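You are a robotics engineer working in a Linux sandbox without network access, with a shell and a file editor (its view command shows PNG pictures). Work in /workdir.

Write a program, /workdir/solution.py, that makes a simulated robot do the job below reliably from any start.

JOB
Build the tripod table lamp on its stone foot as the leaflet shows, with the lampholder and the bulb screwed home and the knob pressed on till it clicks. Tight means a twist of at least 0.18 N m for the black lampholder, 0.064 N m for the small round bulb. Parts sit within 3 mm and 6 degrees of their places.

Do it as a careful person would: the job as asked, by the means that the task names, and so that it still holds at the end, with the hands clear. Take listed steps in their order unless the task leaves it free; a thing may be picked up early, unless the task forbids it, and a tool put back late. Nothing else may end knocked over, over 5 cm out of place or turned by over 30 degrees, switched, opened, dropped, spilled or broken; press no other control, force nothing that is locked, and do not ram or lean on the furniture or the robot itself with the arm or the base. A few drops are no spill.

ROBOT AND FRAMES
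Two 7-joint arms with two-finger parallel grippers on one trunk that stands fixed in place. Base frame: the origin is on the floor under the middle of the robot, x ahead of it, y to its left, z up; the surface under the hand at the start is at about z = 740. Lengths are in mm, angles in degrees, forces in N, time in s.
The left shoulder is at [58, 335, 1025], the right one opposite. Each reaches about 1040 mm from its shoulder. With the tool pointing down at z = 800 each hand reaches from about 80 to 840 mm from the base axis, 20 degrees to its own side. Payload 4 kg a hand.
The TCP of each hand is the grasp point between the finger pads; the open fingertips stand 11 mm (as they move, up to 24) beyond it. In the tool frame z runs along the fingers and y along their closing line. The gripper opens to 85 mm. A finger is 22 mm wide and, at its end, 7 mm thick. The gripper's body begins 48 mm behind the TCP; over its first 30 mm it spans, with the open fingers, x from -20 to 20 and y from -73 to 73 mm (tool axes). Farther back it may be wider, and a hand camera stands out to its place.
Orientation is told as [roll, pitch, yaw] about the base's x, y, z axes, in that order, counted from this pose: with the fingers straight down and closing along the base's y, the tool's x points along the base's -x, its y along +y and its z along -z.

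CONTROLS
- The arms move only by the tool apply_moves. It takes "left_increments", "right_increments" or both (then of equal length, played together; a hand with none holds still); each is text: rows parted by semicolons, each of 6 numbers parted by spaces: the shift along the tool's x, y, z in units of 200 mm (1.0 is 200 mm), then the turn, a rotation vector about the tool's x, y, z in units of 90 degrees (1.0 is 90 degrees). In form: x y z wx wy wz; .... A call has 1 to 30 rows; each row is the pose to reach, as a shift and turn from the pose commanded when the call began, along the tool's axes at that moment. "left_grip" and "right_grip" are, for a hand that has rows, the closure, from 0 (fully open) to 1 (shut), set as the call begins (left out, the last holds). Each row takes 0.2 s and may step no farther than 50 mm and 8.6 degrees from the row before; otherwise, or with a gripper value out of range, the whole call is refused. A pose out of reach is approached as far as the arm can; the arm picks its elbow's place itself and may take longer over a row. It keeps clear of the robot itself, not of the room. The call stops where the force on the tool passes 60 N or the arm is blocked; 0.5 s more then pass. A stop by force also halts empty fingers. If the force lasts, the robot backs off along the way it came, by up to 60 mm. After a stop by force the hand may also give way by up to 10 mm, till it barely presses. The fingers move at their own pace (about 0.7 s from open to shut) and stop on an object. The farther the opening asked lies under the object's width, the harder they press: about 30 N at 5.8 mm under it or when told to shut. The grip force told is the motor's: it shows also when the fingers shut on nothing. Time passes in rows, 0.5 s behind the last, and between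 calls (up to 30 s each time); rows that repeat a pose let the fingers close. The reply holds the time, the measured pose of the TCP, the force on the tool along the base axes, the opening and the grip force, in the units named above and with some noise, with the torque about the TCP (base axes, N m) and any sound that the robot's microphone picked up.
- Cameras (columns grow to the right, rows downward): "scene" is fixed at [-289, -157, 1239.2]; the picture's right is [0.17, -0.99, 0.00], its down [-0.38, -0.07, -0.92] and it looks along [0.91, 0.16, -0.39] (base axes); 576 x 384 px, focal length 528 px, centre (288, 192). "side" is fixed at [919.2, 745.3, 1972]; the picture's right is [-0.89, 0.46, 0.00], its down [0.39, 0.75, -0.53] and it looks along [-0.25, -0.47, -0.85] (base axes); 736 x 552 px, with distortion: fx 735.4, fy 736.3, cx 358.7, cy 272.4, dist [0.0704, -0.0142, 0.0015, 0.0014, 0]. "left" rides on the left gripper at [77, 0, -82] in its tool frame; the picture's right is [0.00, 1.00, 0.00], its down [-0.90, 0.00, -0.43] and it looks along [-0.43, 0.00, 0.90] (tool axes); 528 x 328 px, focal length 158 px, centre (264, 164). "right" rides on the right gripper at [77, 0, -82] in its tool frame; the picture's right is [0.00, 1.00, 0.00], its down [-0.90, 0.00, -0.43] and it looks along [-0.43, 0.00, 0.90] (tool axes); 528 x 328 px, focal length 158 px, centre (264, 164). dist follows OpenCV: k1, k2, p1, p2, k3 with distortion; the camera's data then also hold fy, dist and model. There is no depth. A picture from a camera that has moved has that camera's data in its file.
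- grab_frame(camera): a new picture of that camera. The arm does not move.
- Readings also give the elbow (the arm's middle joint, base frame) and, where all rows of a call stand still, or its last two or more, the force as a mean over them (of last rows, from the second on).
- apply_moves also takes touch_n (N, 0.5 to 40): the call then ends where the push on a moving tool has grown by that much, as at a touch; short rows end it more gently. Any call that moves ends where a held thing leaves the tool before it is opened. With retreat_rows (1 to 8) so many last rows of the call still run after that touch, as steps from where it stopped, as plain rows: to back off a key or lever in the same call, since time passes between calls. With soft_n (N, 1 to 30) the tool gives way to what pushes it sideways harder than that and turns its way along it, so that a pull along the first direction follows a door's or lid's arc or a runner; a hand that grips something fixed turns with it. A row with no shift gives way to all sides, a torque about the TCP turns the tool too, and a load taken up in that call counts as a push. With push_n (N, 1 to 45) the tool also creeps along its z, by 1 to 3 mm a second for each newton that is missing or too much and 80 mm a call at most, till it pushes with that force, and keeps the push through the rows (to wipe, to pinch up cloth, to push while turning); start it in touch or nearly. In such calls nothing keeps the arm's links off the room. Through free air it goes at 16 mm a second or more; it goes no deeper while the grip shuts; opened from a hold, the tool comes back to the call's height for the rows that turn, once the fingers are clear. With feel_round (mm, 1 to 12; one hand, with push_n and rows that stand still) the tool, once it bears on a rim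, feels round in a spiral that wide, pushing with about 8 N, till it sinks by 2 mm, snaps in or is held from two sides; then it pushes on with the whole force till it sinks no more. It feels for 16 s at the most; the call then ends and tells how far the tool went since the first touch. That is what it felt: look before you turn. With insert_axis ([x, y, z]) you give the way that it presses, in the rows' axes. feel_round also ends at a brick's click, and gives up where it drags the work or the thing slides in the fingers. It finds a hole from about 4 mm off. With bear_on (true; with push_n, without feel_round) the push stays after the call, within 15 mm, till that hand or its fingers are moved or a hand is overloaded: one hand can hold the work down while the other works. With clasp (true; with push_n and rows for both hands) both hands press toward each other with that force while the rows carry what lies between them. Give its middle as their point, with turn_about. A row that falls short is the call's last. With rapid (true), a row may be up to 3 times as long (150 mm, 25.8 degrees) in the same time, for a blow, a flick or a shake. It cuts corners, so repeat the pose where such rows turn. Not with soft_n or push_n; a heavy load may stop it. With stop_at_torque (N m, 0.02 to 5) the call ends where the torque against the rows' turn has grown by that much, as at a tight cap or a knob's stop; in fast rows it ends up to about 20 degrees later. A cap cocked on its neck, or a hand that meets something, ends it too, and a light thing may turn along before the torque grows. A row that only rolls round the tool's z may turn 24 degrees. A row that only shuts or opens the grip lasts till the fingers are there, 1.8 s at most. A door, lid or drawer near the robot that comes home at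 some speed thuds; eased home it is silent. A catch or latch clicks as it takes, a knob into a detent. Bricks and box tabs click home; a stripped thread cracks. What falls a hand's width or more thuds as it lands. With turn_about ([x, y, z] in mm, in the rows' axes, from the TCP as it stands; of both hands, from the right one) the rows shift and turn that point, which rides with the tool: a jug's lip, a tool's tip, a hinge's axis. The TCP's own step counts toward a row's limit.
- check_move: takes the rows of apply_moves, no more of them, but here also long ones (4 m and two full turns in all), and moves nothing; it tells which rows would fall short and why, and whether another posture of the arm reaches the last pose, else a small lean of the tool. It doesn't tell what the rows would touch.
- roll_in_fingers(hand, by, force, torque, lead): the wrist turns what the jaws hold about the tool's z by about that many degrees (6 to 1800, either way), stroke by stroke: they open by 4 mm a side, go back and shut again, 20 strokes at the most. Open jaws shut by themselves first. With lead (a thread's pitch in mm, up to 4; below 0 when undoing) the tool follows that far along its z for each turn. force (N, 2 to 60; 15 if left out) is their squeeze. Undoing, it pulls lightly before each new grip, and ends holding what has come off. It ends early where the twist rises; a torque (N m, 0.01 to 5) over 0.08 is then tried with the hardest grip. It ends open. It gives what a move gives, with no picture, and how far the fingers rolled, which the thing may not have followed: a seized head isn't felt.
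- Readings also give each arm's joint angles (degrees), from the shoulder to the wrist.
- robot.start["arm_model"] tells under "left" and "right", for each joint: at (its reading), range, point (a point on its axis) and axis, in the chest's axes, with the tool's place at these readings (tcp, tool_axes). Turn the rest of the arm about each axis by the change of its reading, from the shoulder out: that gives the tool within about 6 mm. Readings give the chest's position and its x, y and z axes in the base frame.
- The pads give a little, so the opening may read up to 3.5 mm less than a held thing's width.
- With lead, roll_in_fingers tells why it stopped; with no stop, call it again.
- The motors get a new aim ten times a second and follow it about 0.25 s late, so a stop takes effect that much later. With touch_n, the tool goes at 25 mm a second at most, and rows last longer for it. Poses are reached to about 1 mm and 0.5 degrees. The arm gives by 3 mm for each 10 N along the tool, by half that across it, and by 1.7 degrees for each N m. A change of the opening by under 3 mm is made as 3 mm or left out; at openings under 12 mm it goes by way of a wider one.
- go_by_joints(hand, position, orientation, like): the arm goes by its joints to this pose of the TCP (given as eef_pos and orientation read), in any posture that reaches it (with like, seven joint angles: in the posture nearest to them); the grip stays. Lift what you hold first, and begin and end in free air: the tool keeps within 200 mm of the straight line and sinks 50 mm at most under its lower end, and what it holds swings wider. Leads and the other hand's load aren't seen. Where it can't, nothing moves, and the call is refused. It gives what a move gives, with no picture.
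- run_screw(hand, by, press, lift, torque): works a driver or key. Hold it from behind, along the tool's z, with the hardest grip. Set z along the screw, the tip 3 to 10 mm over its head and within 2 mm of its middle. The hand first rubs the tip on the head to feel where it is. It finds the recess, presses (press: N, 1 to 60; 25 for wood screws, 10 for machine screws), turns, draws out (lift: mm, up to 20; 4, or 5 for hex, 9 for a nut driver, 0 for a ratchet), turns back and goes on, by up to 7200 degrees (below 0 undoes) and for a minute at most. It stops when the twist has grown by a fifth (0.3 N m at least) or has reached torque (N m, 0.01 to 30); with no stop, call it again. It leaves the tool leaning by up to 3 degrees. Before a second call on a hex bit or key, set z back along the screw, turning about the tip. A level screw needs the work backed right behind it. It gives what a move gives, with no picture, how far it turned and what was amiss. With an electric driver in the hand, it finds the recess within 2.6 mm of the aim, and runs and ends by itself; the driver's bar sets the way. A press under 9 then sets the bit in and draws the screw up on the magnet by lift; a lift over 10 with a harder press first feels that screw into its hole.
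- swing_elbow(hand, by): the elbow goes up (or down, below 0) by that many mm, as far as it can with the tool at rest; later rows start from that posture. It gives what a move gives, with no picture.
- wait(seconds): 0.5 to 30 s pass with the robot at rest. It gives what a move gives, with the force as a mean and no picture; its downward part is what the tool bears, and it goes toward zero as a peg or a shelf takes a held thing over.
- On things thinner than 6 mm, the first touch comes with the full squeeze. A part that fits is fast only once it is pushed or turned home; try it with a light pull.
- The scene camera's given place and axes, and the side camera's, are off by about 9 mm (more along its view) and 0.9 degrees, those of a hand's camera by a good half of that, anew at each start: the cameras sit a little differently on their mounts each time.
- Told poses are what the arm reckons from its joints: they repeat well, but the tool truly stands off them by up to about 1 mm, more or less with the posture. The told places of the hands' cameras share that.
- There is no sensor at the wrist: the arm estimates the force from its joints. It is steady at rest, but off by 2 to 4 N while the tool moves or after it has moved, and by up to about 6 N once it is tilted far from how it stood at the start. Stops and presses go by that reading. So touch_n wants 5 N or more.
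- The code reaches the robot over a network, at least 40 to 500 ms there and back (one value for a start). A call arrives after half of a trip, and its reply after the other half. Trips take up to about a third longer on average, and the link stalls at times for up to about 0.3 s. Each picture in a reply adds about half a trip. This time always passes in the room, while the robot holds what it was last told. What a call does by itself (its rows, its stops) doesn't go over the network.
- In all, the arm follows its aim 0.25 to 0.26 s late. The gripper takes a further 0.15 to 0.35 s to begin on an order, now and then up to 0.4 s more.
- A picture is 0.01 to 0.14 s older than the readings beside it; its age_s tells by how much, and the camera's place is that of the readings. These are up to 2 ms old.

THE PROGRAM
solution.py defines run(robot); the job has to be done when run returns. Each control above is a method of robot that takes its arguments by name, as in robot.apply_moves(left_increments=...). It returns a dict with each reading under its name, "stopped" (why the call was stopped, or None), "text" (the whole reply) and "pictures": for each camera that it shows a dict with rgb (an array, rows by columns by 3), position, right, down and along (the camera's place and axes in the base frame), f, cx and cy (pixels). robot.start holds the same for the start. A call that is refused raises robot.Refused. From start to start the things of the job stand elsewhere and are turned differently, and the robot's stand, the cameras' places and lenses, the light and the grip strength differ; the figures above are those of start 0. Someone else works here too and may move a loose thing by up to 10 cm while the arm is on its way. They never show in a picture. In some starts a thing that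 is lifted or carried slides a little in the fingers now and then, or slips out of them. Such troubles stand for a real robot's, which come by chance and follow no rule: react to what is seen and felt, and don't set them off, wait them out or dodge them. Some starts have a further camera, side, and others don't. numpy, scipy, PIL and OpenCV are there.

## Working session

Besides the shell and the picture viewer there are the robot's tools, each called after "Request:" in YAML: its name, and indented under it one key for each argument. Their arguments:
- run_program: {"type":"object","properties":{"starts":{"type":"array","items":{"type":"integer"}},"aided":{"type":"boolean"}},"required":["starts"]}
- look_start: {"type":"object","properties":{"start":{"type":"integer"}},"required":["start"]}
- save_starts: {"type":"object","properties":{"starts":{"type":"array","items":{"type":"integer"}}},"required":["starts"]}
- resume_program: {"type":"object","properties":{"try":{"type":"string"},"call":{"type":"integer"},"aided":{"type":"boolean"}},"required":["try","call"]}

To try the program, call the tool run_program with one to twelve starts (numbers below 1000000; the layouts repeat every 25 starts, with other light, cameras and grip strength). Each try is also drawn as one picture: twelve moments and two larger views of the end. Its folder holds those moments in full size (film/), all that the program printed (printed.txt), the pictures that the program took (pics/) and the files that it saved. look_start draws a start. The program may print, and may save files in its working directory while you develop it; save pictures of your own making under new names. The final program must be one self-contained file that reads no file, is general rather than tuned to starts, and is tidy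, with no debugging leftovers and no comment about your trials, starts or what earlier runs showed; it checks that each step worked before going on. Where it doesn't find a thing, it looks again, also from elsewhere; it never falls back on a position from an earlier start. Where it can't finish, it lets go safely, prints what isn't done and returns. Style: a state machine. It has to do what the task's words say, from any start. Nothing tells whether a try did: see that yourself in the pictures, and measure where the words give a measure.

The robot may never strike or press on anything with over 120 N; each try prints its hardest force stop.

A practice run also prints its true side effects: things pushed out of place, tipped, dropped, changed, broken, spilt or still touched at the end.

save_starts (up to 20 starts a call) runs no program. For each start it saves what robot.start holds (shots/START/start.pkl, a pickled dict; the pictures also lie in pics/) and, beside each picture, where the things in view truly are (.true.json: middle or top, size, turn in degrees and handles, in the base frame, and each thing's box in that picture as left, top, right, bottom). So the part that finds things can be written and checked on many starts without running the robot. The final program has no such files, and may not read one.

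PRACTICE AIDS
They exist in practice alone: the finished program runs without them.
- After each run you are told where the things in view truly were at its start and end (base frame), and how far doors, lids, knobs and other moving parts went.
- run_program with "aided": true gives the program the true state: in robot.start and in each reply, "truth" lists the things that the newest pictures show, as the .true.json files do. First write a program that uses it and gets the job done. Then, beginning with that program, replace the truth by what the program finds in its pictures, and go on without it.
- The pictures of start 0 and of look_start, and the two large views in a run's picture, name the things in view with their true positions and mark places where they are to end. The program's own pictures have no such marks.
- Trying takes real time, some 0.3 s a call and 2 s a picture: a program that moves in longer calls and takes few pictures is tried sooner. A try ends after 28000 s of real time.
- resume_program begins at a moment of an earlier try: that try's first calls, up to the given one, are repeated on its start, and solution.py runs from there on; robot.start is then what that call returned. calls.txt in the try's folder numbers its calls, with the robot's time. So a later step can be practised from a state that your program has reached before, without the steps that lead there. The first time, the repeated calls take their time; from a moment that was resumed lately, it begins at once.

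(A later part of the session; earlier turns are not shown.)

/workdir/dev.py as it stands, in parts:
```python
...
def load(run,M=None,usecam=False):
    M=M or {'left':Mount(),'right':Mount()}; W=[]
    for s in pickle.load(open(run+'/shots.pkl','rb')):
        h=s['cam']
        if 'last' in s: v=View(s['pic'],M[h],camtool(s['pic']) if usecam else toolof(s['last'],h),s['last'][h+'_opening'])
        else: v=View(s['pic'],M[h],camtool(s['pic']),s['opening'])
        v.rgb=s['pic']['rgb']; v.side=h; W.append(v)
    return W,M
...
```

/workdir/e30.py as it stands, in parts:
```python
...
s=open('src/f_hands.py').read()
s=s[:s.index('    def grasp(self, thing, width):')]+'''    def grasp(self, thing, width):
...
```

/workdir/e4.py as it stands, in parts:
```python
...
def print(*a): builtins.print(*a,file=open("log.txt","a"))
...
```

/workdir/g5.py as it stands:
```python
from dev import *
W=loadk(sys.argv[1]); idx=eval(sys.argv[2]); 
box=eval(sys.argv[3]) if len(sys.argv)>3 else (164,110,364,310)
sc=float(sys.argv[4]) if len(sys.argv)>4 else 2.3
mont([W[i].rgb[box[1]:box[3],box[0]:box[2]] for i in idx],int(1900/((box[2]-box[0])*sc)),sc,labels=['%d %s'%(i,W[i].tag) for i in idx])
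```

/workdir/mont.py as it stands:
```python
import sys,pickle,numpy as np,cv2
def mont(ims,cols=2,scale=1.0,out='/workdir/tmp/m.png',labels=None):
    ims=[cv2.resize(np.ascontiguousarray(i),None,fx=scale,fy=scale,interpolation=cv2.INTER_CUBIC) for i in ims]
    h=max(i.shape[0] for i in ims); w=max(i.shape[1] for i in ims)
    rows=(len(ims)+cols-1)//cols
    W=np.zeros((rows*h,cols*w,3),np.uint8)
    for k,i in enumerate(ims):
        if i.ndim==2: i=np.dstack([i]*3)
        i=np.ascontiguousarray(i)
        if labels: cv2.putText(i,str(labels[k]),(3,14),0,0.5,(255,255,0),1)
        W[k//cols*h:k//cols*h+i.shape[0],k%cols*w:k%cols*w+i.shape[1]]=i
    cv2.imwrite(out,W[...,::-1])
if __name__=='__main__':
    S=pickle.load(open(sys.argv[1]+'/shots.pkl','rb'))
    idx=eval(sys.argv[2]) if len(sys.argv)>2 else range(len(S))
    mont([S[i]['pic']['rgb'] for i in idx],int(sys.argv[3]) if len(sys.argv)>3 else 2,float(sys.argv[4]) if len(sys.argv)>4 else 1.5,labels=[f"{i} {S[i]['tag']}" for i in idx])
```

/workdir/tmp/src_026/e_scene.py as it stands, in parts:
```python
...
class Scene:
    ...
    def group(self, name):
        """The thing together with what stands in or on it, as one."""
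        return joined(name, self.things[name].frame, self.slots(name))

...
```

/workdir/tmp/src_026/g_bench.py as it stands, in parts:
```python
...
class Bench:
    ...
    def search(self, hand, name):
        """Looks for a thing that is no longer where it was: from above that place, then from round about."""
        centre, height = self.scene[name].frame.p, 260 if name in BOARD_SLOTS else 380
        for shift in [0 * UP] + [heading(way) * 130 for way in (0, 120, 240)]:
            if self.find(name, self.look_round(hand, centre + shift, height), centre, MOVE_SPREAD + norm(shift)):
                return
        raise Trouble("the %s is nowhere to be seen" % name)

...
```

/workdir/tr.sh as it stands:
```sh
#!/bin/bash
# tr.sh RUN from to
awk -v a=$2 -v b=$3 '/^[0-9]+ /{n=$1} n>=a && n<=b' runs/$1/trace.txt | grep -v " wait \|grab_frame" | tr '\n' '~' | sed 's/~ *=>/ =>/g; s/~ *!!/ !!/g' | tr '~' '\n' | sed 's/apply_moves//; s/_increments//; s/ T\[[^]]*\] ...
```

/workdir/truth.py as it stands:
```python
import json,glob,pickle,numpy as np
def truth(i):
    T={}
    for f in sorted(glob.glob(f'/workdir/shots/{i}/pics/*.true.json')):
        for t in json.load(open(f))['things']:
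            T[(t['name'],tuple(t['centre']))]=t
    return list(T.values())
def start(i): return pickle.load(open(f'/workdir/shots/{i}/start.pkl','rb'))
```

```bash
cd /workdir; python3 g5.py runs/026_start130 "[35,36,37,38,39,42,43,49,63,64,65,70]" "(164,90,364,310)" 2.3; python3 sm.py 026 | grep -A1 start130 | cut -c1-900;  awk '/===== leg 2/,/===== leg 3/' runs/026_start130/log.txt | grep -v offset | cut -c1-150 | tail -12
```

```text
## 026_start130  | knob:r15(-12) 24 | leg1:l-25 24 S(1.9,z-2.4,0.7°,m4) 8 | leg2:r25i(-12) S(12.4,z-3.8,6.4°,m9) 21 21 21 21 S(1.1,z-0.6,-2.6°,m3) 21 S(1.2,z-0.3,-3.2°,m3) 21 21 20 21 21 21 S(0.5,z1.1,-1.3°,m4) 22 22 22 22 22 22 22 22 22 22 22 22 22 25 S(4.1,z-2.4,1.4°,m16) 22 <<#65 the leg 2 does not go in>> 22 22 22 22 21 22 21 21 S(6.8,z0.3,2.3°,m12) 26 S(1.3,z-4.8,-0.2°,m5) 21 21 21 20 20 S(2.6,z1.1,0.8°,m6) 20 20 S(1.2,z1.4,0.1°,m4) 4 C0.45/38 | leg3:l-25(-13) 25 S(2.6,z-3.6,0.1°,m4) 8 | coll:l25 110 | bead:l25 126 | slee:l25(-13) 142 | cup:r25 158 | hold:r0 165 | cove:l25 172 S(1.5,z7.3,5.0°,m6) 182 S(1.6,z-1.4,-1.9°,m4) 164 | bulb:r0 192 183 | tube:r25 171 160 | shad:r25 161 <<#149 END []>>
## 026_start131  | knob:l15(-14) <<#11 the holder is not where it was>> | knob:l15(-14) 33 33 33 33 24 | leg1:l-35(-14) 8 | leg2:l-25 21 8 | leg3:l-15 7 | coll:r25 <<#43 the left hand was stopped: fell short>> <<#43 the left hand was stopped: fell short>> <<#43 the left hand was stopped: fell short>> <<#43 the left hand was stopped: fell short>> <<#43 the left hand was stopped: fell short>> <<#43 the left hand was stopped: fell short>> <<#43 the left hand was stopped: fell short>> <<#43 END ['collar', 'bead', 'sleeve', 'cup', 'holder', 'cover', 'bulb', 'tube', 'shade']>>
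[733|79] try leg 2 level 20.3 off [0.96 0.68] F [-0.5 -1.1  1. ]
[735|80] track leg 2 [ 0.97 -0.23] turn 0.4 under [-0.94  1.19  0.54] margin 1.6 
[741|80] try leg 2 level 19.9 off [-1.14 -1.02] F [-0.1 -1.   0.8]
[743|81] track leg 2 [ 1.43 -0.68] turn 0.8 under [-1.61  2.05  1.09] margin 6.2 SLID
[749|81] try leg 2 level 20.1 off [-0.33  0.46] F [ 1.1 -1.2 -0.3]
[751|82] track leg 2 [-0.   -1.53] turn 0.9 under [-0.71  0.9   1.36] margin 1.3 
[756|82] try leg 2 level 20.0 off [ 0.88 -0.28] F [-0.3 -1.9  0.7]
[759|83] track leg 2 [ 1.45 -0.93] turn 0.1 under [-0.74  0.95  1.38] margin 4.4 SLID
[767|83] try leg 2 level 4.0 off [0.34 0.56] F [ 0.3 -0.3  0.4]
[770|84] confirm foot [0.06 0.03 0.  ] -0.08 0.81 152
[770|84] check leg 2 [-0.34  0.27 -0.41] [ 1.06 -2.13  0.43] 0.45 38
[770|84] ===== leg 3 left -25.00 0.00 -13.30
```

View /workdir/tmp/m.png

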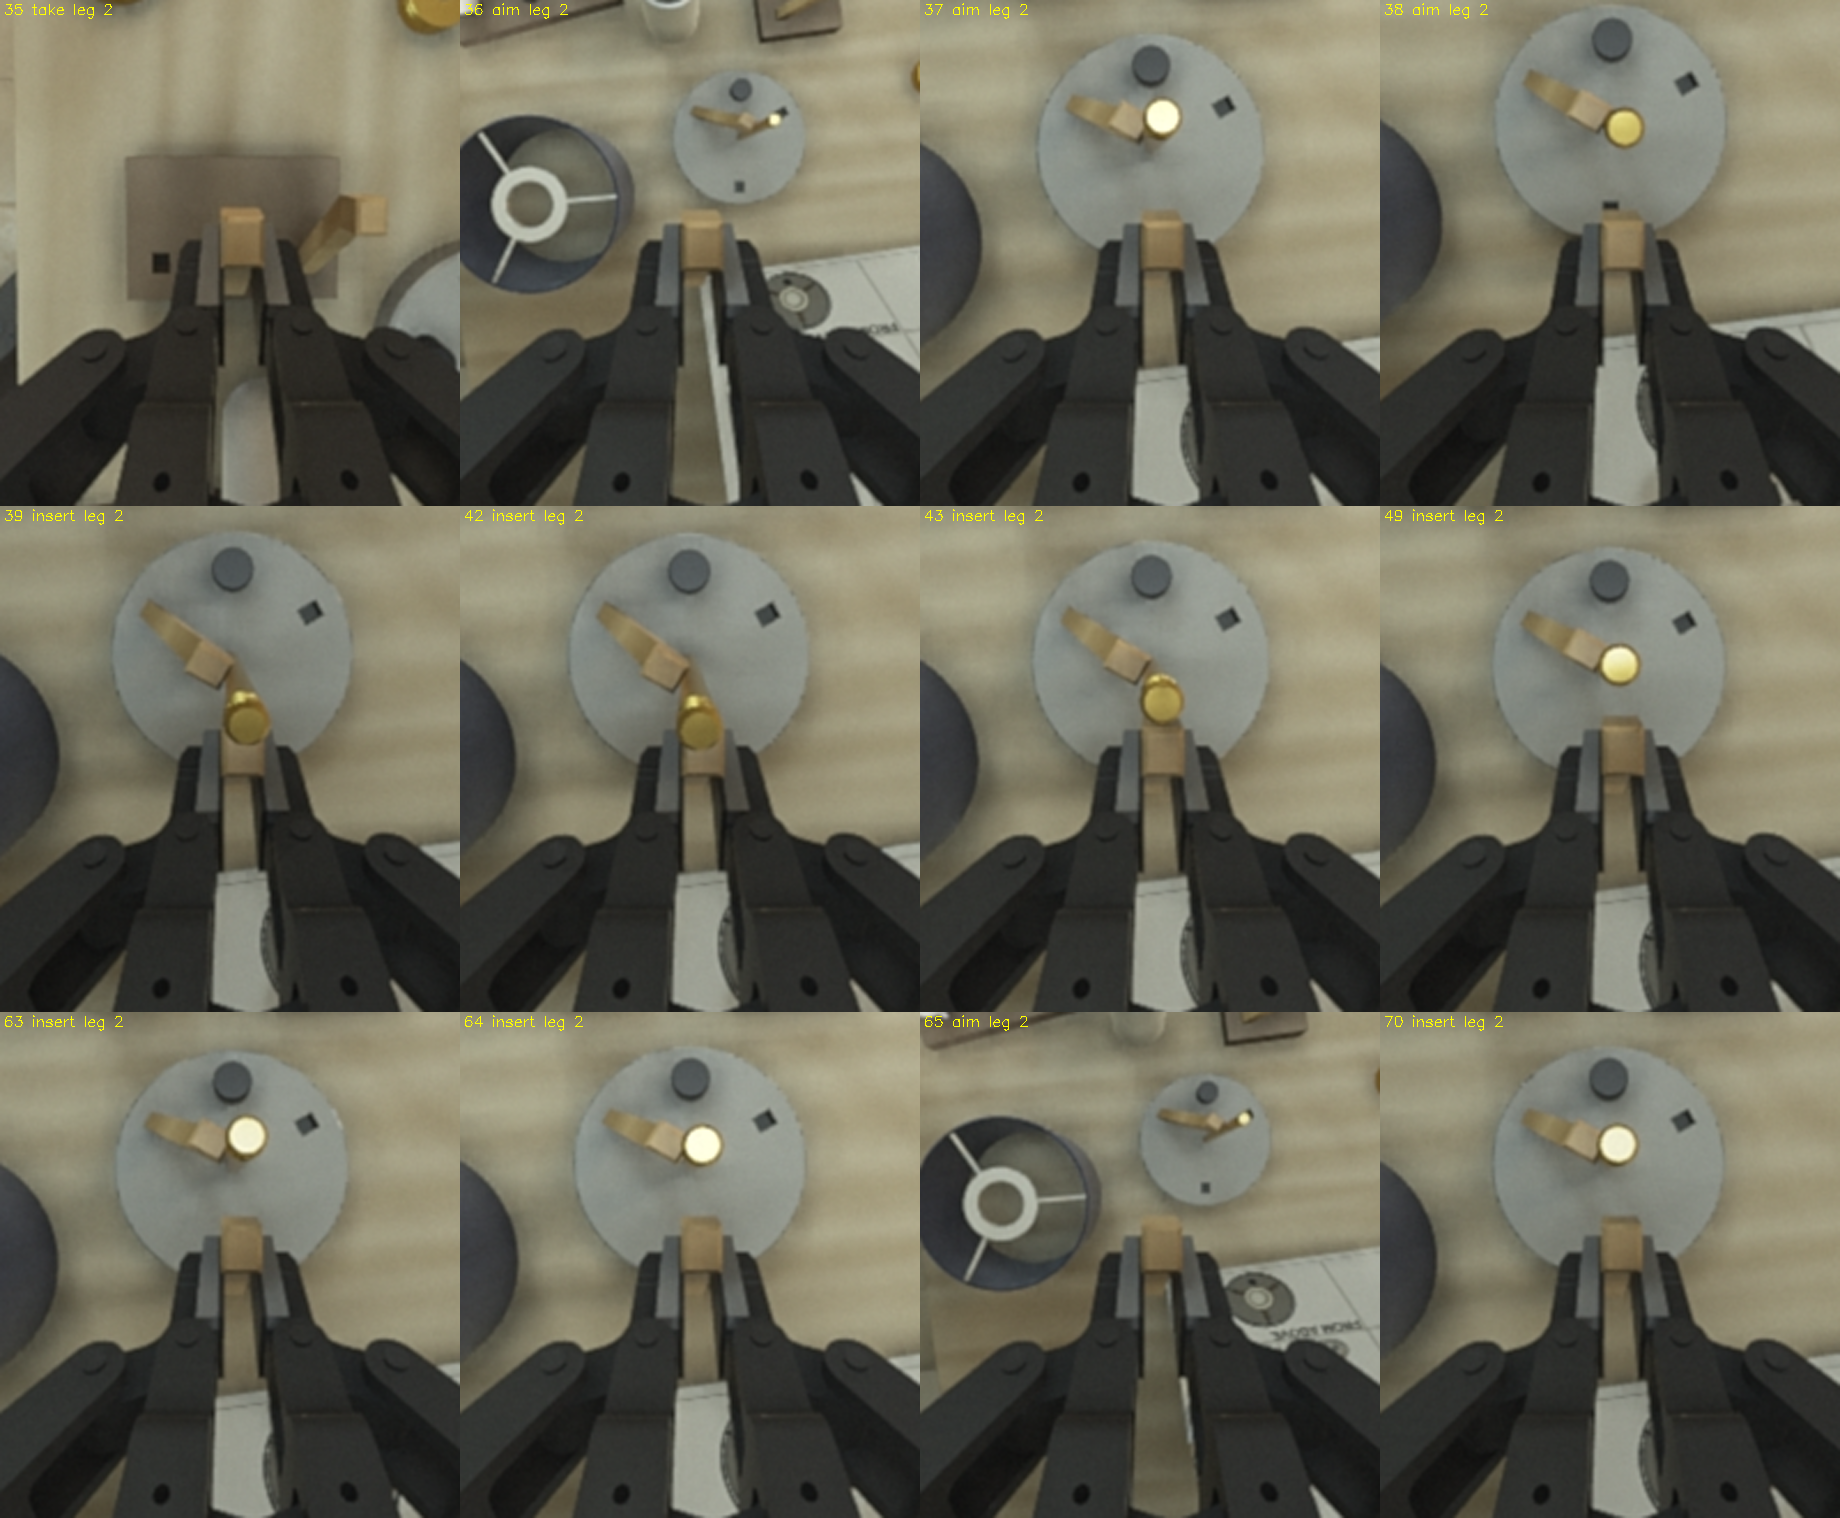

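```bash
cd /workdir; grep -n "fell short\|allow\|!!" runs/026_start131/trace.txt | tail -20 | cut -c1-400; N=$(grep -E "^[0-9]+ " runs/026_start131/trace.txt | tail -1 | cut -d' ' -f1); ./tr.sh 026_start131 238 262 330
```

```text
157:      !! stopped in row 8 (left hand): the force on the tool changed by as much as was asked; the commanded pose now lies on the row's line, as far along as the tool got
170:      !! stopped in row 10 (left hand): the force on the tool changed by as much as was asked; the commanded pose now lies on the row's line, as far along as the tool got
183:      !! stopped in row 7 (left hand): the force on the tool changed by as much as was asked; the commanded pose now lies on the row's line, as far along as the tool got
196:      !! stopped in row 9 (left hand): the force on the tool changed by as much as was asked; the commanded pose now lies on the row's line, as far along as the tool got
211:      !! stopped in row 5 (left hand): the force on the tool changed by as much as was asked; the commanded pose now lies on the row's line, as far along as the tool got
222:      !! heard: snap | stopped in row 16 (left hand): the force on the tool changed by as much as was asked; the commanded pose now lies on the row's line, as far along as the tool got
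282:      !! stopped in row 6 (left hand): the force on the tool changed by as much as was asked; the commanded pose now lies on the row's line, as far along as the tool got
338:      !! stopped in row 11 (left hand): the force on the tool changed by as much as was asked; the commanded pose now lies on the row's line, as far along as the tool got
355:      !! stopped in row 6 (left hand): the force on the tool changed by as much as was asked; the commanded pose now lies on the row's line, as far along as the tool got
415:      !! stopped in row 5 (left hand): the force on the tool changed by as much as was asked; the commanded pose now lies on the row's line, as far along as the tool got
432:      !! left hand out of reach, approached as far as the arm can: row 13 (row 13: joint 1 at its end (1 is at the shoulder); short by 20.0 mm and 5.0 degrees)
440:      !! left hand out of reach, approached as far as the arm can: row 2 (row 2: joint 1 at its end (1 is at the shoulder); short by 5.0 mm and 0.0 degrees)
448:      !! left hand out of reach, approached as far as the arm can: row 2 (row 2: joint 1 at its end (1 is at the shoulder); short by 9.0 mm and 1.0 degrees)
456:      !! left hand out of reach, approached as far as the arm can: row 1 (row 1: joint 1 at its end (1 is at the shoulder); short by 3.0 mm and 0.0 degrees)
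464:      !! left hand out of reach, approached as far as the arm can: row 1 (row 1: joint 1 at its end (1 is at the shoulder); short by 4.0 mm and 0.0 degrees)
472:      !! left hand out of reach, approached as far as the arm can: row 1 (row 1: joint 1 at its end (1 is at the shoulder); short by 3.0 mm and 0.0 degrees)
475:      !! left hand out of reach, approached as far as the arm can: row 1 (row 1: joint 1 at its end (1 is at the shoulder); short by 27.0 mm and 5.0 degrees)
238 {'touch_n': 15, 'left': '11 rows -> [41.1 0. 150.56 0. 0. 0.]'} => t434.4 p[445.5, 367.0, 880.4] o[0.0, -15.2, -37.0] F[2.7, -2.4, -0.2] op10.0 J[-146 -40 -102 121 -63 65 -66]
241 {'touch_n': 10, 'left': '2 rows -> [-11.77 -0.16 15.1 0.07 0. 0.27]'} => t438.6 p[457.1, 358.2, 869.7] o[0.0, -15.2, -37.0] F[-0.3, -2.2, 1.0] op10.0 J[-146 -42 -104 120 -66 65 -67]
242 {'touch_n': 7.0, 'left': '1 rows -> [0. 0. 0. 0. 0. 0.]'} => t439.4 p[457.1, 358.2, 869.6] o[0.0, -15.2, -37.0] F[-0.3, -2.3, 1.1] op10.0 J[-146 -42 -104 120 -66 65 -67]
243 {'touch_n': 7.0, 'left': '3 rows -> [0.36 0.05 4.98 0. 0. 0.]'} => t440.6 p[457.9, 357.6, 864.6] o[0.0, -15.2, -37.0] F[1.8, -2.0, 0.7] op10.0 J[-146 -43 -104 120 -66 64 -66]
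244 {'touch_n': 7.0, 'left': '2 rows -> [0.79 0.04 2.79 0. 0. 0.]'} => t441.7 p[457.9, 357.6, 861.8] o[0.0, -15.2, -37.0] F[3.0, -2.9, 0.8] op10.0 J[-147 -43 -104 121 -67 64 -66]
245 {'touch_n': 5.5, 'left': '17 rows -> [2.69 0.04 9.73 0. 0. 0.]'} => t445.7 p[457.9, 357.2, 852.0] o[0.0, -15.2, -37.0] F[2.3, -3.9, 0.8] op10.0 J[-147 -44 -106 121 -69 64 -64]
246 {'touch_n': 7.0, 'left': '1 rows -> [0.79 0. 2.89 0. 0. 0.]'} => t446.6 p[457.8, 357.5, 848.9] o[0.0, -15.2, -37.0] F[3.1, -4.8, -1.5] op10.0 J[-148 -44 -106 122 -69 63 -64]
247 {'touch_n': 7.0, 'left': '6 rows -> [2.37 0. 8.68 0. 0. 0.]'} => t448.3 p[458.1, 357.2, 844.0] o[-0.1, -15.2, -37.0] F[3.2, -1.7, 1.4] op10.0 J[-148 -45 -106 122 -70 63 -63] !! stopped in row 5 (left hand): TOUCH
248 {'left': '1 rows -> [0. 0. 0. 0. 0. 0.]', 'left_grip': 0.8} => t449.5 p[458.1, 357.2, 844.0] o[0.0, -15.2, -37.0] F[3.1, -1.5, 1.0] op16.7 J[-148 -45 -106 122 -70 63 -63]
249 {'left': '7 rows -> [-2.2 -0. -46.04 0. 0. 0.]'} => t451.6 p[449.9, 364.1, 889.7] o[0.0, -15.3, -37.0] F[2.1, -3.2, -1.2] op16.7 J[-145 -40 -100 120 -62 66 -68]
250 {'left': '1 rows -> [-1.89 0. -6.93 0. 0. 0.]'} => t452.4 p[450.2, 363.5, 896.6] o[0.0, -15.3, -37.0] F[0.8, -3.0, -0.1] op16.7 J[-144 -40 -99 119 -61 67 -69]
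251 {'left': '2 rows -> [-18.4 0. -67.4 0. 0. 0.]'} => t453.6 p[450.8, 363.6, 966.1] o[0.0, -15.3, -37.0] F[0.8, -3.2, -0.1] op16.7 J[-138 -34 -92 112 -52 73 -79]
254 {'right': '1 rows -> [0. 0. 0. 0. 0. 0.]', 'right_grip': 0.0} => t456.0 p[340.9, -662.6, 1139.9] o[0.2, -0.1, 130.1] F[1.1, 1.3, 0.6] op85.3 J[-49 17 1 69 0 94 0]
255 {'left': '13 rows -> [-45.85 0. -167.95 0. 0. 0.]'} => t459.3 p[449.6, 363.4, 1140.6] o[0.0, -15.2, -37.0] F[2.5, -2.7, -0.7] op16.7 J[-131 -26 -80 87 -41 96 -96]
256 {'left': '17 rows -> [263.94 169.3 -72.06 12.36 11.77 92.18]'} => t462.7 p[361.6, 575.1, 1140.4] o[0.0, -3.6, -105.6] F[1.1, -3.2, 0.1] op16.7 J[-175 -35 -85 74 -36 110 5] !! left hand out of reach, approached as far as the arm can: row 13 (row 13: joint 1 at its end (1 is at the shoulder); short by 20.0 mm and 5.0 degrees)
258 {'left': '1 rows -> [0. 0. 0. 0. 0. 0.]', 'left_grip': 0.3294117647058824} => t465.8 p[361.6, 575.0, 1140.5] o[0.0, -3.6, -105.5] F[1.1, -3.1, 0.2] op56.7 J[-175 -35 -85 74 -36 110 5]
259 go_by_joints {'hand': 'left', 'position': [361.6, 575.0, 1140.5], 'orientation': [0.0, -3.5999999999999925, -105.5], 'like': [-175.0, -35.1, -85.1, 73.6, -36.3, 109.8, 4.9]} => t466.7 p[361.6, 575.0, 1140.5] o[0.0, -3.6, -105.5] F[1.1, -3.2, 0.1] op56.7 J[-175 -35 -85 74 -36 110 5]
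260 {'left': '3 rows -> [-1.88 0. -29.94 0. 0. 0.]'} => t467.7 p[361.5, 574.2, 1156.3] o[0.0, -3.4, -105.6] F[2.0, -1.5, -2.5] op56.7 J[-176 -35 -85 71 -36 112 4] !! left hand out of reach, approached as far as the arm can: row 2 (row 2: joint 1 at its end (1 is at the shoulder); short by 5.0 mm and 0.0 degrees)
262 {'left': '1 rows -> [0. 0. 0. 0. 0. 0.]', 'left_grip': 0.3294117647058824} => t470.2 p[361.8, 573.9, 1156.2] o[0.0, -3.4, -105.6] F[1.7, -1.8, -2.0] op56.7 J[-176 -34 -85 71 -36 112 4]
```

```bash
cd /workdir; ./tr.sh 026_start144 215 232 330; ls shots | head -40 | tr '\n' ' '; python3 - <<'E'
import pickle,glob,numpy as np
np.set_printoptions(precision=2,suppress=True)
for f in sorted(glob.glob('shots/*/start.pkl'),key=lambda s:int(s.split('/')[1]))[:30]:
    d=pickle.load(open(f,'rb')); p=d['pictures']; s=p['scene']
    print(f.split('/')[1],np.array(s['position']),np.array(s['along']),s['f'],s['rgb'].shape,'dist' in s, 'side' in p and (np.array(p['side']['position']),p['side']['f']), np.array(d['chest position']))
E
```

```text
216 {'left': '1 rows -> [-2.5 0.04 3.8 0. 0. 0.]'} => t405.9 p[502.5, 474.7, 787.1] o[0.3, 25.2, 120.1] F[-1.3, -1.2, 2.4] op56.8 J[-73 72 -74 102 56 52 45]
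217 {'touch_n': 8, 'left': '5 rows -> [-8.45 0. 18.13 0. 0. 0.]'} => t407.6 p[502.9, 475.2, 767.2] o[0.3, 25.2, 120.1] F[-0.6, -0.9, 2.1] op56.8 J[-73 73 -72 103 58 50 45]
218 {'left': '1 rows -> [0. 0. 0. 0. 0. 0.]', 'left_grip': 1.0} => t409.4 p[502.8, 475.2, 767.4] o[0.0, 25.2, 120.0] F[-0.4, -0.9, 2.5] op40.7 J[-73 73 -72 103 58 50 45]
220 {'left': '5 rows -> [12.68 -0. -27.19 0. 0. 0.]'} => t412.2 p[502.4, 474.7, 797.1] o[-0.1, 25.1, 119.9] F[-0.8, -1.1, 0.3] op23.9 J[-74 71 -75 103 56 53 45] !! stopped in row 5 (left hand): the held thing left the tool; the commanded pose is now the measured one
222 {'left': '1 rows -> [0. 0. 0. 0. 0. 0.]', 'left_grip': 0.0} => t415.9 p[502.3, 474.7, 797.2] o[-0.1, 25.1, 119.9] F[-0.8, -1.1, 0.4] op85.1 J[-74 71 -75 103 56 53 45]
223 {'left': '3 rows -> [12.73 -0.05 -27.17 -0.08 0. -0.04]'} => t417.2 p[502.2, 475.0, 827.4] o[-0.1, 25.1, 119.9] F[-1.0, -0.2, 1.2] op85.1 J[-74 68 -78 102 52 55 45]
224 {'left': '13 rows -> [79.11 0. -168.88 0. 0. 0.]'} => t420.5 p[502.1, 474.8, 1014.3] o[-0.1, 25.1, 119.9] F[-2.0, -1.7, 0.9] op85.1 J[-76 55 -92 87 36 76 49]
225 {'left': '1 rows -> [-31.94 1.7 -14.96 1.08 -0.1 -2.3]'} => t421.4 p[483.6, 503.7, 1013.4] o[-0.1, 25.2, 122.4] F[-0.8, -0.8, 2.2] op85.1 J[-81 56 -93 88 37 77 49]
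228 {'left': '12 rows -> [23.05 34.08 10.64 31.7 0. -67.97]'} => t426.0 p[467.7, 465.1, 1013.3] o[0.2, 25.3, -162.4] F[0.8, -1.5, 1.7] op85.1 J[-84 14 -76 114 26 39 -24]
231 {'left': '13 rows -> [23.97 35.26 10.96 31.7 0. -67.97]'} => t430.9 p[504.0, 438.5, 1014.1] o[0.1, 25.0, -87.4] F[-0.6, 2.1, 0.0] op85.1 J[-23 27 -39 89 41 80 -118]
0 1 10 11 12 13 14 15 16 17 18 19 2 20 21 22 23 24 3 4 5 6 7 8 9 0 [-289.  -157.  1239.2] [ 0.91  0.16 -0.39] 527.5 (384, 576, 3) False (array([ 919.2,  745.3, 1972. ]), 735.4) [   0.1    0.1 1024.7]
1 [-286.5 -117.7 1158.8] [ 0.95 -0.01 -0.31] 527.5 (384, 576, 3) False (array([ 850.5,  619. , 1392.5]), 589.7) [   0.    -0.  1024.9]
2 [ 950.9  696.8 1216.5] [-0.38 -0.81 -0.45] 454.5 (384, 576, 3) False (array([ -77.2, -225.1, 1382.3]), 616.6) [   0.1    0.2 1024.7]
3 [-216.9 1383.9 1157.8] [ 0.45 -0.86 -0.23] 527.5 (384, 576, 3) False (array([  50.2,  815.8, 1566. ]), 565.9) [   0.2   -0.2 1024.9]
4 [ 703.8  735.5 1120.1] [-0.1  -0.96 -0.28] 478.5 (384, 576, 3) False (array([ 782.7,  777.3, 1743.7]), 735.4) [   0.1   -0.  1024.7]
5 [-260.  -252.4 1268.3] [ 0.86  0.26 -0.45] 527.5 (384, 576, 3) False (array([ 795.1,  542.8, 1568.4]), 583.1) [   0.    -0.2 1024.8]
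6 [ -60.  -393.5 1219.2] [ 0.44  0.81 -0.38] 527.5 (384, 576, 3) False (array([-201. ,  948.6, 1345. ]), 685.9) [  -0.1   -0.  1025. ]
7 [ 193.  1165.  1152.9] [ 0.25 -0.91 -0.33] 480.6 (384, 576, 3) False (array([ 709.4,  -59.7, 1638.6]), 560.6) [  -0.1   -0.1 1024.8]
8 [ 623.3  905.  1069.7] [-0.03 -0.97 -0.22] 496.2 (384, 576, 3) False (array([  35.4, -131.1, 1645.3]), 677.3) [  -0.    -0.  1024.7]
9 [ 753.6  802.5 1135.3] [-0.22 -0.92 -0.33] 482.1 (384, 576, 3) False (array([  20. , -111.7, 1644.5]), 608.8) [   0.1   -0.1 1024.7]
10 [-200.1  998.2 1183.5] [ 0.61 -0.71 -0.36] 527.5 (384, 576, 3) False (array([-105.1, -162.9, 1454. ]), 735.4) [   0.3    0.  1024.8]
11 [-113.2 -327.4 1273.1] [ 0.62  0.66 -0.43] 527.5 (384, 576, 3) False (array([ 834.7,  553.9, 1661.9]), 499.1) [  -0.1    0.  1024.6]
12 [-208.4  -87.7 1221.4] [ 0.91  0.01 -0.41] 508.3 (384, 576, 3) False (array([-172.1, -142.3, 1846.5]), 735.4) [  -0.1   -0.  1024.9]
13 [-264.2 -193.9 1096.6] [ 0.94  0.25 -0.24] 527.5 (384, 576, 3) False (array([ 563. ,  883.4, 1845.2]), 735.4) [  -0.1    0.  1024.9]
14 [-140.6 -356.4 1105.1] [ 0.62  0.75 -0.24] 527.5 (384, 576, 3) False (array([ 247. , 1164. , 1384.4]), 638.4) [   0.1    0.1 1024.8]
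15 [-204.   100.7 1215.7] [ 0.93 -0.07 -0.37] 527.5 (384, 576, 3) False (array([1124.2,  777.2, 1708.3]), 735.4) [   0.1   -0.1 1024.7]
16 [ 750.7  994.6 1110.5] [-0.27 -0.93 -0.25] 527.5 (384, 576, 3) False (array([-159.6, -187.8, 1361.7]), 698.1) [   0.1    0.1 1024.9]
17 [-287.8 -216.3 1071.3] [ 0.94  0.29 -0.18] 527.5 (384, 576, 3) False (array([ 901.4,  550.8, 1670.5]), 603.9) [   0.    -0.1 1025. ]
18 [-183.3 -244.2 1248.3] [ 0.83  0.35 -0.42] 527.5 (384, 576, 3) False (array([ 996.9,  722.4, 1456. ]), 610.7) [   0.    -0.  1024.8]
19 [ -57.7 -362.3 1177.5] [ 0.46  0.81 -0.36] 525.3 (384, 576, 3) False (array([-122.9, 1347.5, 2170.4]), 735.4) [  -0.     0.1 1024.8]
20 [-262.7 -241.4 1109.5] [ 0.91  0.31 -0.26] 527.5 (384, 576, 3) False (array([ 849.8,  756.9, 1422.7]), 618.5) [   0.     0.3 1024.9]
21 [-195.7 -341.3 1156.7] [ 0.71  0.63 -0.31] 527.5 (384, 576, 3) False (array([-222.4, 1094. , 1764.9]), 735.4) [  -0.    -0.  1024.7]
22 [-143.1 -209.5 1235.7] [ 0.84  0.31 -0.44] 512.9 (384, 576, 3) False (array([ 750. ,  540.1, 1605.4]), 549.2) [  -0.2    0.1 1024.8]
23 [-317.  -155.4 1134.5] [ 0.95  0.06 -0.3 ] 527.5 (384, 576, 3) False (array([ 941.1,  981.9, 1540. ]), 735.4) [  -0.    -0.1 1024.9]
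24 [1075.7  638.3 1295.5] [-0.48 -0.75 -0.45] 527.5 (384, 576, 3) False (array([ -20.9, -385.7, 1573.7]), 690.0) [   0.     0.1 1025. ]
```

```bash
cd /workdir; for f in $(grep -l "left the tool" runs/*/trace.txt runs/*/printed.txt 2>/dev/null); do echo "== $f"; grep -B2 "left the tool" $f | cut -c1-260 | head -8; done; ls runs | wc -l; cat x7.py | head -50; cat dev.py
```

```text
== runs/017_start9/trace.txt
579 apply_moves {'right_increments': '5 rows -> [ 10.57   0.   -22.66   0.     0.     0.  ]'}
      => t934.1 p[470.2, -285.3, 864.0] o[0.0, 25.0, -83.9] F[0.0, -0.3, -0.2] T[0.02, 0.06, 0.13] op48.4 J[-31  36 -29 106 -11  48 110]
      !! stopped in row 5 (right hand): the held thing left the tool; the commanded pose is now the measured one
== runs/023_start108/trace.txt
542 apply_moves {'right_increments': '6 rows -> [122.58 130.79  57.16 -16.9    0.    36.25]'}
      => t942.9 p[608.5, -249.7, 1103.7] o[0.2, 25.0, 86.0] F[0.3, 0.7, -0.5] T[0.04, 0.07, 0.07] op9.9 J[  22   43    3   38   22  108 -108]
      !! heard: thud | stopped in row 5 (right hand): the held thing left the tool; the commanded pose is now the measured one
== runs/023_start112/trace.txt
288 apply_moves {'left_increments': '12 rows -> [  98.32   -0.   -140.41    0.      0.      0.  ]'}
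      => t638.6 p[817.3, 223.2, 919.2] o[-0.1, 35.2, 135.0] F[1.4, 0.5, 1.9] T[0.18, 0.19, -0.01] op31.6 J[-13  56 -29  56  -1  45  47]
      !! stopped in row 5 (left hand): the held thing left the tool; the commanded pose is now the measured one
== runs/026_start144/trace.txt
220 apply_moves {'left_increments': '5 rows -> [ 12.68  -0.   -27.19   0.     0.     0.  ]'}
      => t412.2 p[502.4, 474.7, 797.1] o[-0.1, 25.1, 119.9] F[-0.8, -1.1, 0.3] T[0.23, -0.03, 0.17] op23.9 J[-74  71 -75 103  56  53  45]
      !! stopped in row 5 (left hand): the held thing left the tool; the commanded pose is now the measured one
67
NAMES={'knob':'knob','collar':'collar','bead':'bead','sleeve':'neck sleeve','cup':'cup','holder':'lampholder','cover':'cover','bulb':'bulb','tube':'tube','shade':'lampshade','leg':'lamp leg'}
class Tr2(Traced):
    def __getattr__(s,name):
        f=Traced.__getattr__(s,name)
        def call(**k):
            r=f(**k)
            if name=='grab_frame': s.truth=r.get('truth')
            return r
        return call
def true_of(R,name,near):
    T=R.truth
    if isinstance(T,dict): T=T.get('things',T)
    c=[t for t in T if NAMES[name.split()[0]] in t['name']]
    return min(c,key=lambda t:norm(np.array(t['centre'])-near)) if c else None
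def run(robot):
    R=Tr2(robot); J=Job(R); B=J.fitter
    try:
        TAG[0]='survey'; B.survey(); checkpoint(J,J.choose)
        order=['knob','collar','bead','sleeve','cup','holder','cover','bulb','tube','shade','leg 1','leg 3']
        k=start_no()%len(order); order=order[k:]+order[:k]
        for name in order:
          try:
            TAG[0]='take '+name
            plan=plan_part(B.scene,name,B.hands)
            if not plan: log('no plan',name); continue
            h=plan.hand; J.ready(h); part=PARTS[name]; org=spun(B.scene[name].frame,plan.spin); rider=B.scene.riders.get(name); f0=B.scene[name].frame
            log('=====',name,h.side,levelled(plan.grip).tilt,levelled(plan.grip).azimuth)
            B.take(name,part,plan); g=h.aim; TAG[0]='wave '+name
            def tell():
                t=true_of(R,name,h.tool.p); SHOTS[-1]['true']=t
                if t:
                    c=h.carried.out(h.load.shape.cloud); mid=h.carried.out((h.load.shape.cloud.min(0)+h.load.shape.cloud.max(0))/2)
                    d=np.array(t['centre'])-mid
                    log('true t%.0f'%h.reply['t'],'fwd/side/up',np.array([d@heading(h.aim.azimuth),d@heading(h.aim.azimuth+90),d[2]]),'tilt',t['tilt'],'yaw %.0f'%wrap(t['yaw']-h.carried.yaw),'op',h.opening)
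                else: log('true none')
            tell(); h.rise(30,step=6); h.look(); tell()
            for i in range(8):
                c=B.scene['foot'].frame.p if i%2==0 else g.p
                goal=h.within_reach(h.unwound(Pose(np.r_[c[:2],g.p[2]],g.azimuth+(i%3-1)*20,g.tilt)),5)
                B.travel(h,h.aloft(goal).shifted(UP*(30*(i%3)))); h.look(); tell()
            B.approach(h,g.shifted(UP*30)); h.look(); tell(); h.lower(g.shifted(-UP*3),step=2)
            B.let_go(h,part.wide)
            if rider: B.scene.seat(name,*rider)
            else: B.scene.place(name,f0)
          except Dropped as e:
            log('DROPPED',name,h.tool.p,h.reply['text'][-200:]); TAG[0]='dropped '+name; c=h.tool.p.copy(); h.load=None
            h.set_opening(85); h.rise(30); B.look_round(h,c,380); log(true_of(R,name,c))
          except Trouble as e:
            log('TROUBLE',e); h.load=None; h.set_opening(part.wide); h.rise(40)
            if isinstance(e,Moved):
import pickle,glob,time,sys,os,json
src=''.join(open(f).read() for f in sorted(glob.glob('/workdir/src/*.py')))
exec(compile(src,'all','exec'))
from mont import mont
from truth import truth,start
np.set_printoptions(precision=2,suppress=True,linewidth=160)
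def toolof(r,h): return Frame(r[h+'_eef_pos'],Rotation.from_euler('xyz',r[h+'_orientation'],degrees=True).as_matrix()@np.diag([-1.,1,-1]))
def camtool(p):
    u,_,vt=np.linalg.svd(np.array([p['right'],p['down'],p['along']]).T)
    return Frame(p['position'],u@vt)*CAMERA_MOUNT.inverse()
def load(run,M=None,usecam=False):
    M=M or {'left':Mount(),'right':Mount()}; W=[]
    for s in pickle.load(open(run+'/shots.pkl','rb')):
        h=s['cam']
        if 'last' in s: v=View(s['pic'],M[h],camtool(s['pic']) if usecam else toolof(s['last'],h),s['last'][h+'_opening'])
        else: v=View(s['pic'],M[h],camtool(s['pic']),s['opening'])
        v.rgb=s['pic']['rgb']; v.side=h; W.append(v)
    return W,M
def overlay(v,things,sc=3,box=None,others=(),around=None,half=70):
    im=cv2.resize(np.clip(v.image,0,255).astype(np.uint8),None,fx=sc,fy=sc,interpolation=cv2.INTER_CUBIC)
    for t in things:
        P,n,s,g,_,_=v.edges(t,1.5,others)
        for u,a,b in zip((v.project(P)[0]+.5)*sc-.5,s,g):
            cv2.circle(im,(int(round(u[0])),int(round(u[1]))),1,(0,255,0) if abs(a)<1 and b>6 else (255,0,255),-1)
    if around is not None:
        u=np.clip(v.project(np.array(around,float))[0],half,v.size-half).astype(int); box=(u[0]-half,u[1]-half,u[0]+half,u[1]+half)
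    if box: im=im[box[1]*sc:box[3]*sc,box[0]*sc:box[2]*sc]
    return im
def cal0():
    offs,things=pickle.load(open('/workdir/tmp/cal0.pkl','rb'))
    W,M=load('/workdir/runs/005_start0')
    for h in M: M[h].offset=offs[h]; M[h].known=True
    return W,M,[Thing(n,Frame(p,R)) for n,p,R in things]
def rect(v,frame,xs,zs,res=0.2):
    x,z=np.meshgrid(np.arange(xs[0],xs[1],res),np.arange(zs[1],zs[0],-res))
    P=frame.out(np.stack([x,0*x,z],-1)); u,d=v.project(P); u=u.astype(np.float32)
    return cv2.remap(v.rgb,u[...,0],u[...,1],cv2.INTER_CUBIC)
def loadk(run):
    W=[]
    for s in pickle.load(open(run+'/shots.pkl','rb')):
        h=s['cam']; m=Mount(); m.offset=s['mount']; m.known=s['known']
        v=View(s['pic'],m,toolof(s['last'],h),s['last'][h+'_opening']); v.rgb=s['pic']['rgb']; v.side=h; v.tag=s['tag']; v.last=s['last']; W.append(v)
    return W
exec(open('/workdir/hooks.py').read())
def log(*a): print(*[('%.2f'%x if isinstance(x,float) else x) for x in a])
def keep(*a): pass
def residuals(pairs,others,reach=1.5,label=''):
    """pairs: (view, thing). Per edge primitive: offset outward (horizontal) and up, in mm."""
    sh=pairs[0][1].shape
    for k,e in enumerate(sh.edges):
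        A=[];b=[];w=[];P=[]
        for v,t in pairs:
            s1=copy.copy(sh); s1.edges=[e]; t1=Thing(t.name,t.frame,s1)
            pts,n,shift,g,_,_=v.edges(t1,reach,[o for o in others if o.name!=t.name]+[t])
            if not len(pts): continue
            allp,_,out,_,_=s1.outline(t.frame.into(v.camera.p)); loc=t.frame.into(pts)
            o=out[np.linalg.norm(loc[:,None]-allp[None],axis=2).argmin(1)]*[1,1,0]; o=unit(o)@t.frame.R.T
            pull,_=v.pulls(pts,n); A.append(np.c_[(pull*o).sum(1),pull@t.frame.R[:,2]]); b.append(shift); w.append(np.clip((g-4)/12,0,1)); P.append(loc)
        if not A: continue
        A=np.vstack(A);b=np.concatenate(b);w=np.concatenate(w);P=np.vstack(P); x=np.zeros(2)
        for _ in range(8):
            r=w/(1+((b-A@x)/.3)**2); H=A.T@(A*r[:,None])+np.eye(2)*.05; x=np.linalg.solve(H,A.T@(r*b))
        print('%s %2d n=%4d w=%.2f at r=%.1f z=%.1f  d_out=%.2f d_z=%.2f +-%s mad=%.2f'%(label,k,len(b),w.mean(),np.hypot(P[:,0],P[:,1]).mean(),P[:,2].mean(),x[0],x[1],np.sqrt(np.diag(np.linalg.inv(H)))*.3,np.median(abs(b-A@x)[w>.3]) if (w>.3).any() else -1))
```

```bash
cd /workdir; python3 - <<'E'
import pickle,glob,re,numpy as np
d=pickle.load(open('shots/0/start.pkl','rb'))
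print(d['arm_model']['left']['range'],d['arm_model']['right']['range'])
for f in sorted(glob.glob('runs/02[56]*/trace.txt')):
    J={'left':[],'right':[]}; h=None; oo=0
    for l in open(f):
        m=re.match(r"\d+ \w+ \{.*?(left|right)",l)
        if m: h=m.group(1)
        m=re.search(r'J\[(.*?)\]',l)
        if m and h: J[h].append([int(x) for x in m.group(1).split()])
        oo+='out of reach' in l
    print(f[5:17],'oor',oo,*[(k[0],np.min(v,0)[[0,1,2,4]].tolist(),np.max(v,0)[[0,1,2,4]].tolist()) for k,v in J.items()])
E
grep -h "out of reach" runs/02[56]*/trace.txt | sed 's/.*can: //' | cut -c1-150 | sort | uniq -c | sort -rn | head -20; awk '/===== leg 3/,/===== collar/' runs/026_start143/log.txt | cut -c1-150 | head -24
```

```text
[[-175.0, 175.0], [-126.0, 126.0], [-175.0, 175.0], [2.0, 145.0], [-175.0, 175.0], [-117.0, 117.0], [-175.0, 175.0]] [[-175.0, 175.0], [-126.0, 126.0], [-175.0, 175.0], [2.0, 145.0], [-175.0, 175.0], [-117.0, 117.0], [-175.0, 175.0]]
025_start103 oor 0 ('l', [-174, -60, -176, -78], [20, 44, 38, 53]) ('r', [-50, 17, -53, -3], [81, 76, 9, 27])
025_start108 oor 0 ('l', [-50, 15, -52, -28], [65, 65, 24, 43]) ('r', [-51, 11, -65, -5], [50, 75, 14, 38])
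025_start112 oor 0 ('l', [-50, 16, -55, -12], [70, 67, 20, 32]) ('r', [-56, 4, -62, -12], [57, 72, 16, 28])
025_start115 oor 1 ('l', [-49, 16, -41, -1], [6, 23, 2, 15]) ('r', [-57, 14, -74, -2], [50, 67, 7, 29])
025_start117 oor 0 ('l', [-55, -40, -60, -6], [132, 78, 77, 40]) ('r', [-58, 8, -47, -18], [56, 69, 26, 34])
025_start123 oor 0 ('l', [-50, 17, -51, -6], [76, 60, 24, 21]) ('r', [-65, -7, -64, -26], [43, 59, 70, 32])
026_start115 oor 0 ('l', [-50, 16, -47, -28], [64, 61, 20, 43]) ('r', [-58, 11, -68, -11], [54, 73, 20, 27])
026_start126 oor 0 ('l', [-50, 16, -29, -1], [22, 24, 2, 12]) ('r', [-51, -1, -64, -21], [38, 75, 48, 47])
026_start130 oor 0 ('l', [-56, 16, -58, -19], [74, 69, 20, 60]) ('r', [-73, -6, -64, -19], [41, 70, 61, 66])
026_start131 oor 7 ('l', [-176, -58, -160, -72], [26, 28, 23, 41]) ('r', [-50, 17, -1, 0], [52, 28, 1, 1])
026_start135 oor 0 ('l', [-93, -10, -60, -21], [61, 58, 52, 62]) ('r', [-50, 17, -48, -2], [79, 71, 8, 26])
026_start136 oor 0 ('l', [-115, -24, -111, -33], [38, 64, 34, 61]) ('r', [-50, 17, -46, -3], [79, 68, 10, 24])
026_start138 oor 0 ('l', [-52, 14, -64, -18], [64, 72, 21, 59]) ('r', [-58, 10, -54, -24], [49, 68, 54, 25])
026_start141 oor 0 ('l', [-49, -25, -71, -30], [118, 65, 89, 66]) ('r', [-50, 17, -37, 0], [7, 32, 0, 19])
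026_start143 oor 0 ('l', [-51, 9, -56, -36], [54, 70, 60, 53]) ('r', [-55, 14, -56, -5], [56, 62, 18, 26])
026_start144 oor 0 ('l', [-106, -9, -126, -20], [27, 73, 37, 72]) ('r', [-50, 17, -2, 0], [45, 21, 0, 1])
026_start145 oor 0 ('l', [-52, 11, -77, -23], [58, 67, 14, 64]) ('r', [-50, 17, -45, 0], [-10, 26, 0, 18])
026_start147 oor 0 ('l', [-50, 15, -64, -22], [65, 61, 25, 61]) ('r', [-59, 10, -55, -19], [52, 68, 22, 24])
      2 row 1 (row 1: joint 1 at its end (1 is at the shoulder); short by 3.0 mm and 0.0 degrees)
      1 row 7 (row 7: joint 4 at its end (1 is at the shoulder); short by 11.0 mm and 0.0 degrees)
      1 row 2 (row 2: joint 1 at its end (1 is at the shoulder); short by 9.0 mm and 1.0 degrees)
      1 row 2 (row 2: joint 1 at its end (1 is at the shoulder); short by 5.0 mm and 0.0 degrees)
      1 row 13 (row 13: joint 1 at its end (1 is at the shoulder); short by 20.0 mm and 5.0 degrees)
      1 row 1 (row 1: joint 1 at its end (1 is at the shoulder); short by 4.0 mm and 0.0 degrees)
      1 row 1 (row 1: joint 1 at its end (1 is at the shoulder); short by 27.0 mm and 5.0 degrees)
[509|43] ===== leg 3 left -7.00 0.00 -16.78
[514|44] confirm rack [ 0.06 -0.02  0.  ] -0.01 0.98 90
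[514|44] confirm leg 3 [0.01 0.03 0.  ] 0.95 44
[517|45] confirm rack [-0.06  0.13  0.  ] -0.08 0.92 90
[517|45] confirm leg 3 [0.   0.04 0.  ] 0.84 44
[520|45] grasp leg 3 op 10.10 y 0.14
[523|46] track leg 3 [-0.1  0.1] turn 0.0 under [ 0.08  0.08 -0.09] margin 0.1 
[531|47] confirm foot [ 0.14 -0.76  0.  ] -0.25 0.93 190
[532|47] TROUBLE the left hand has no free way
[539|48] confirm foot [ 0.14 -0.04  0.  ] 0.00 0.92 190
[541|48] TROUBLE the left hand has no free way
[547|49] confirm foot [-0.12  0.34  0.  ] -0.06 0.96 191
[549|49] TROUBLE the left hand has no free way
[555|50] confirm foot [ 0.22 -0.59  0.  ] 0.29 0.91 190
[578|51] track leg 3 [ 0.27 -0.15] turn -0.5 under [-0.53  0.26 -0.11] margin 0.1 
[578|51] confirm foot [0.06 0.13 0.  ] 0.00 0.88 107
[579|51] offset [0. 0.]
[587|51] try leg 3 level 7.6 off [ 0.03 -0.17] F [ 0.9  0.6 -1.4]
[591|52] confirm foot [ 0.26 -0.02  0.  ] -0.17 0.83 206
[591|52] check leg 3 [ 0.06 -0.18  0.87] [-0.07  0.36 -0.36] 0.98 44
[591|52] ===== collar right 25.00 0.00 -1.67
```

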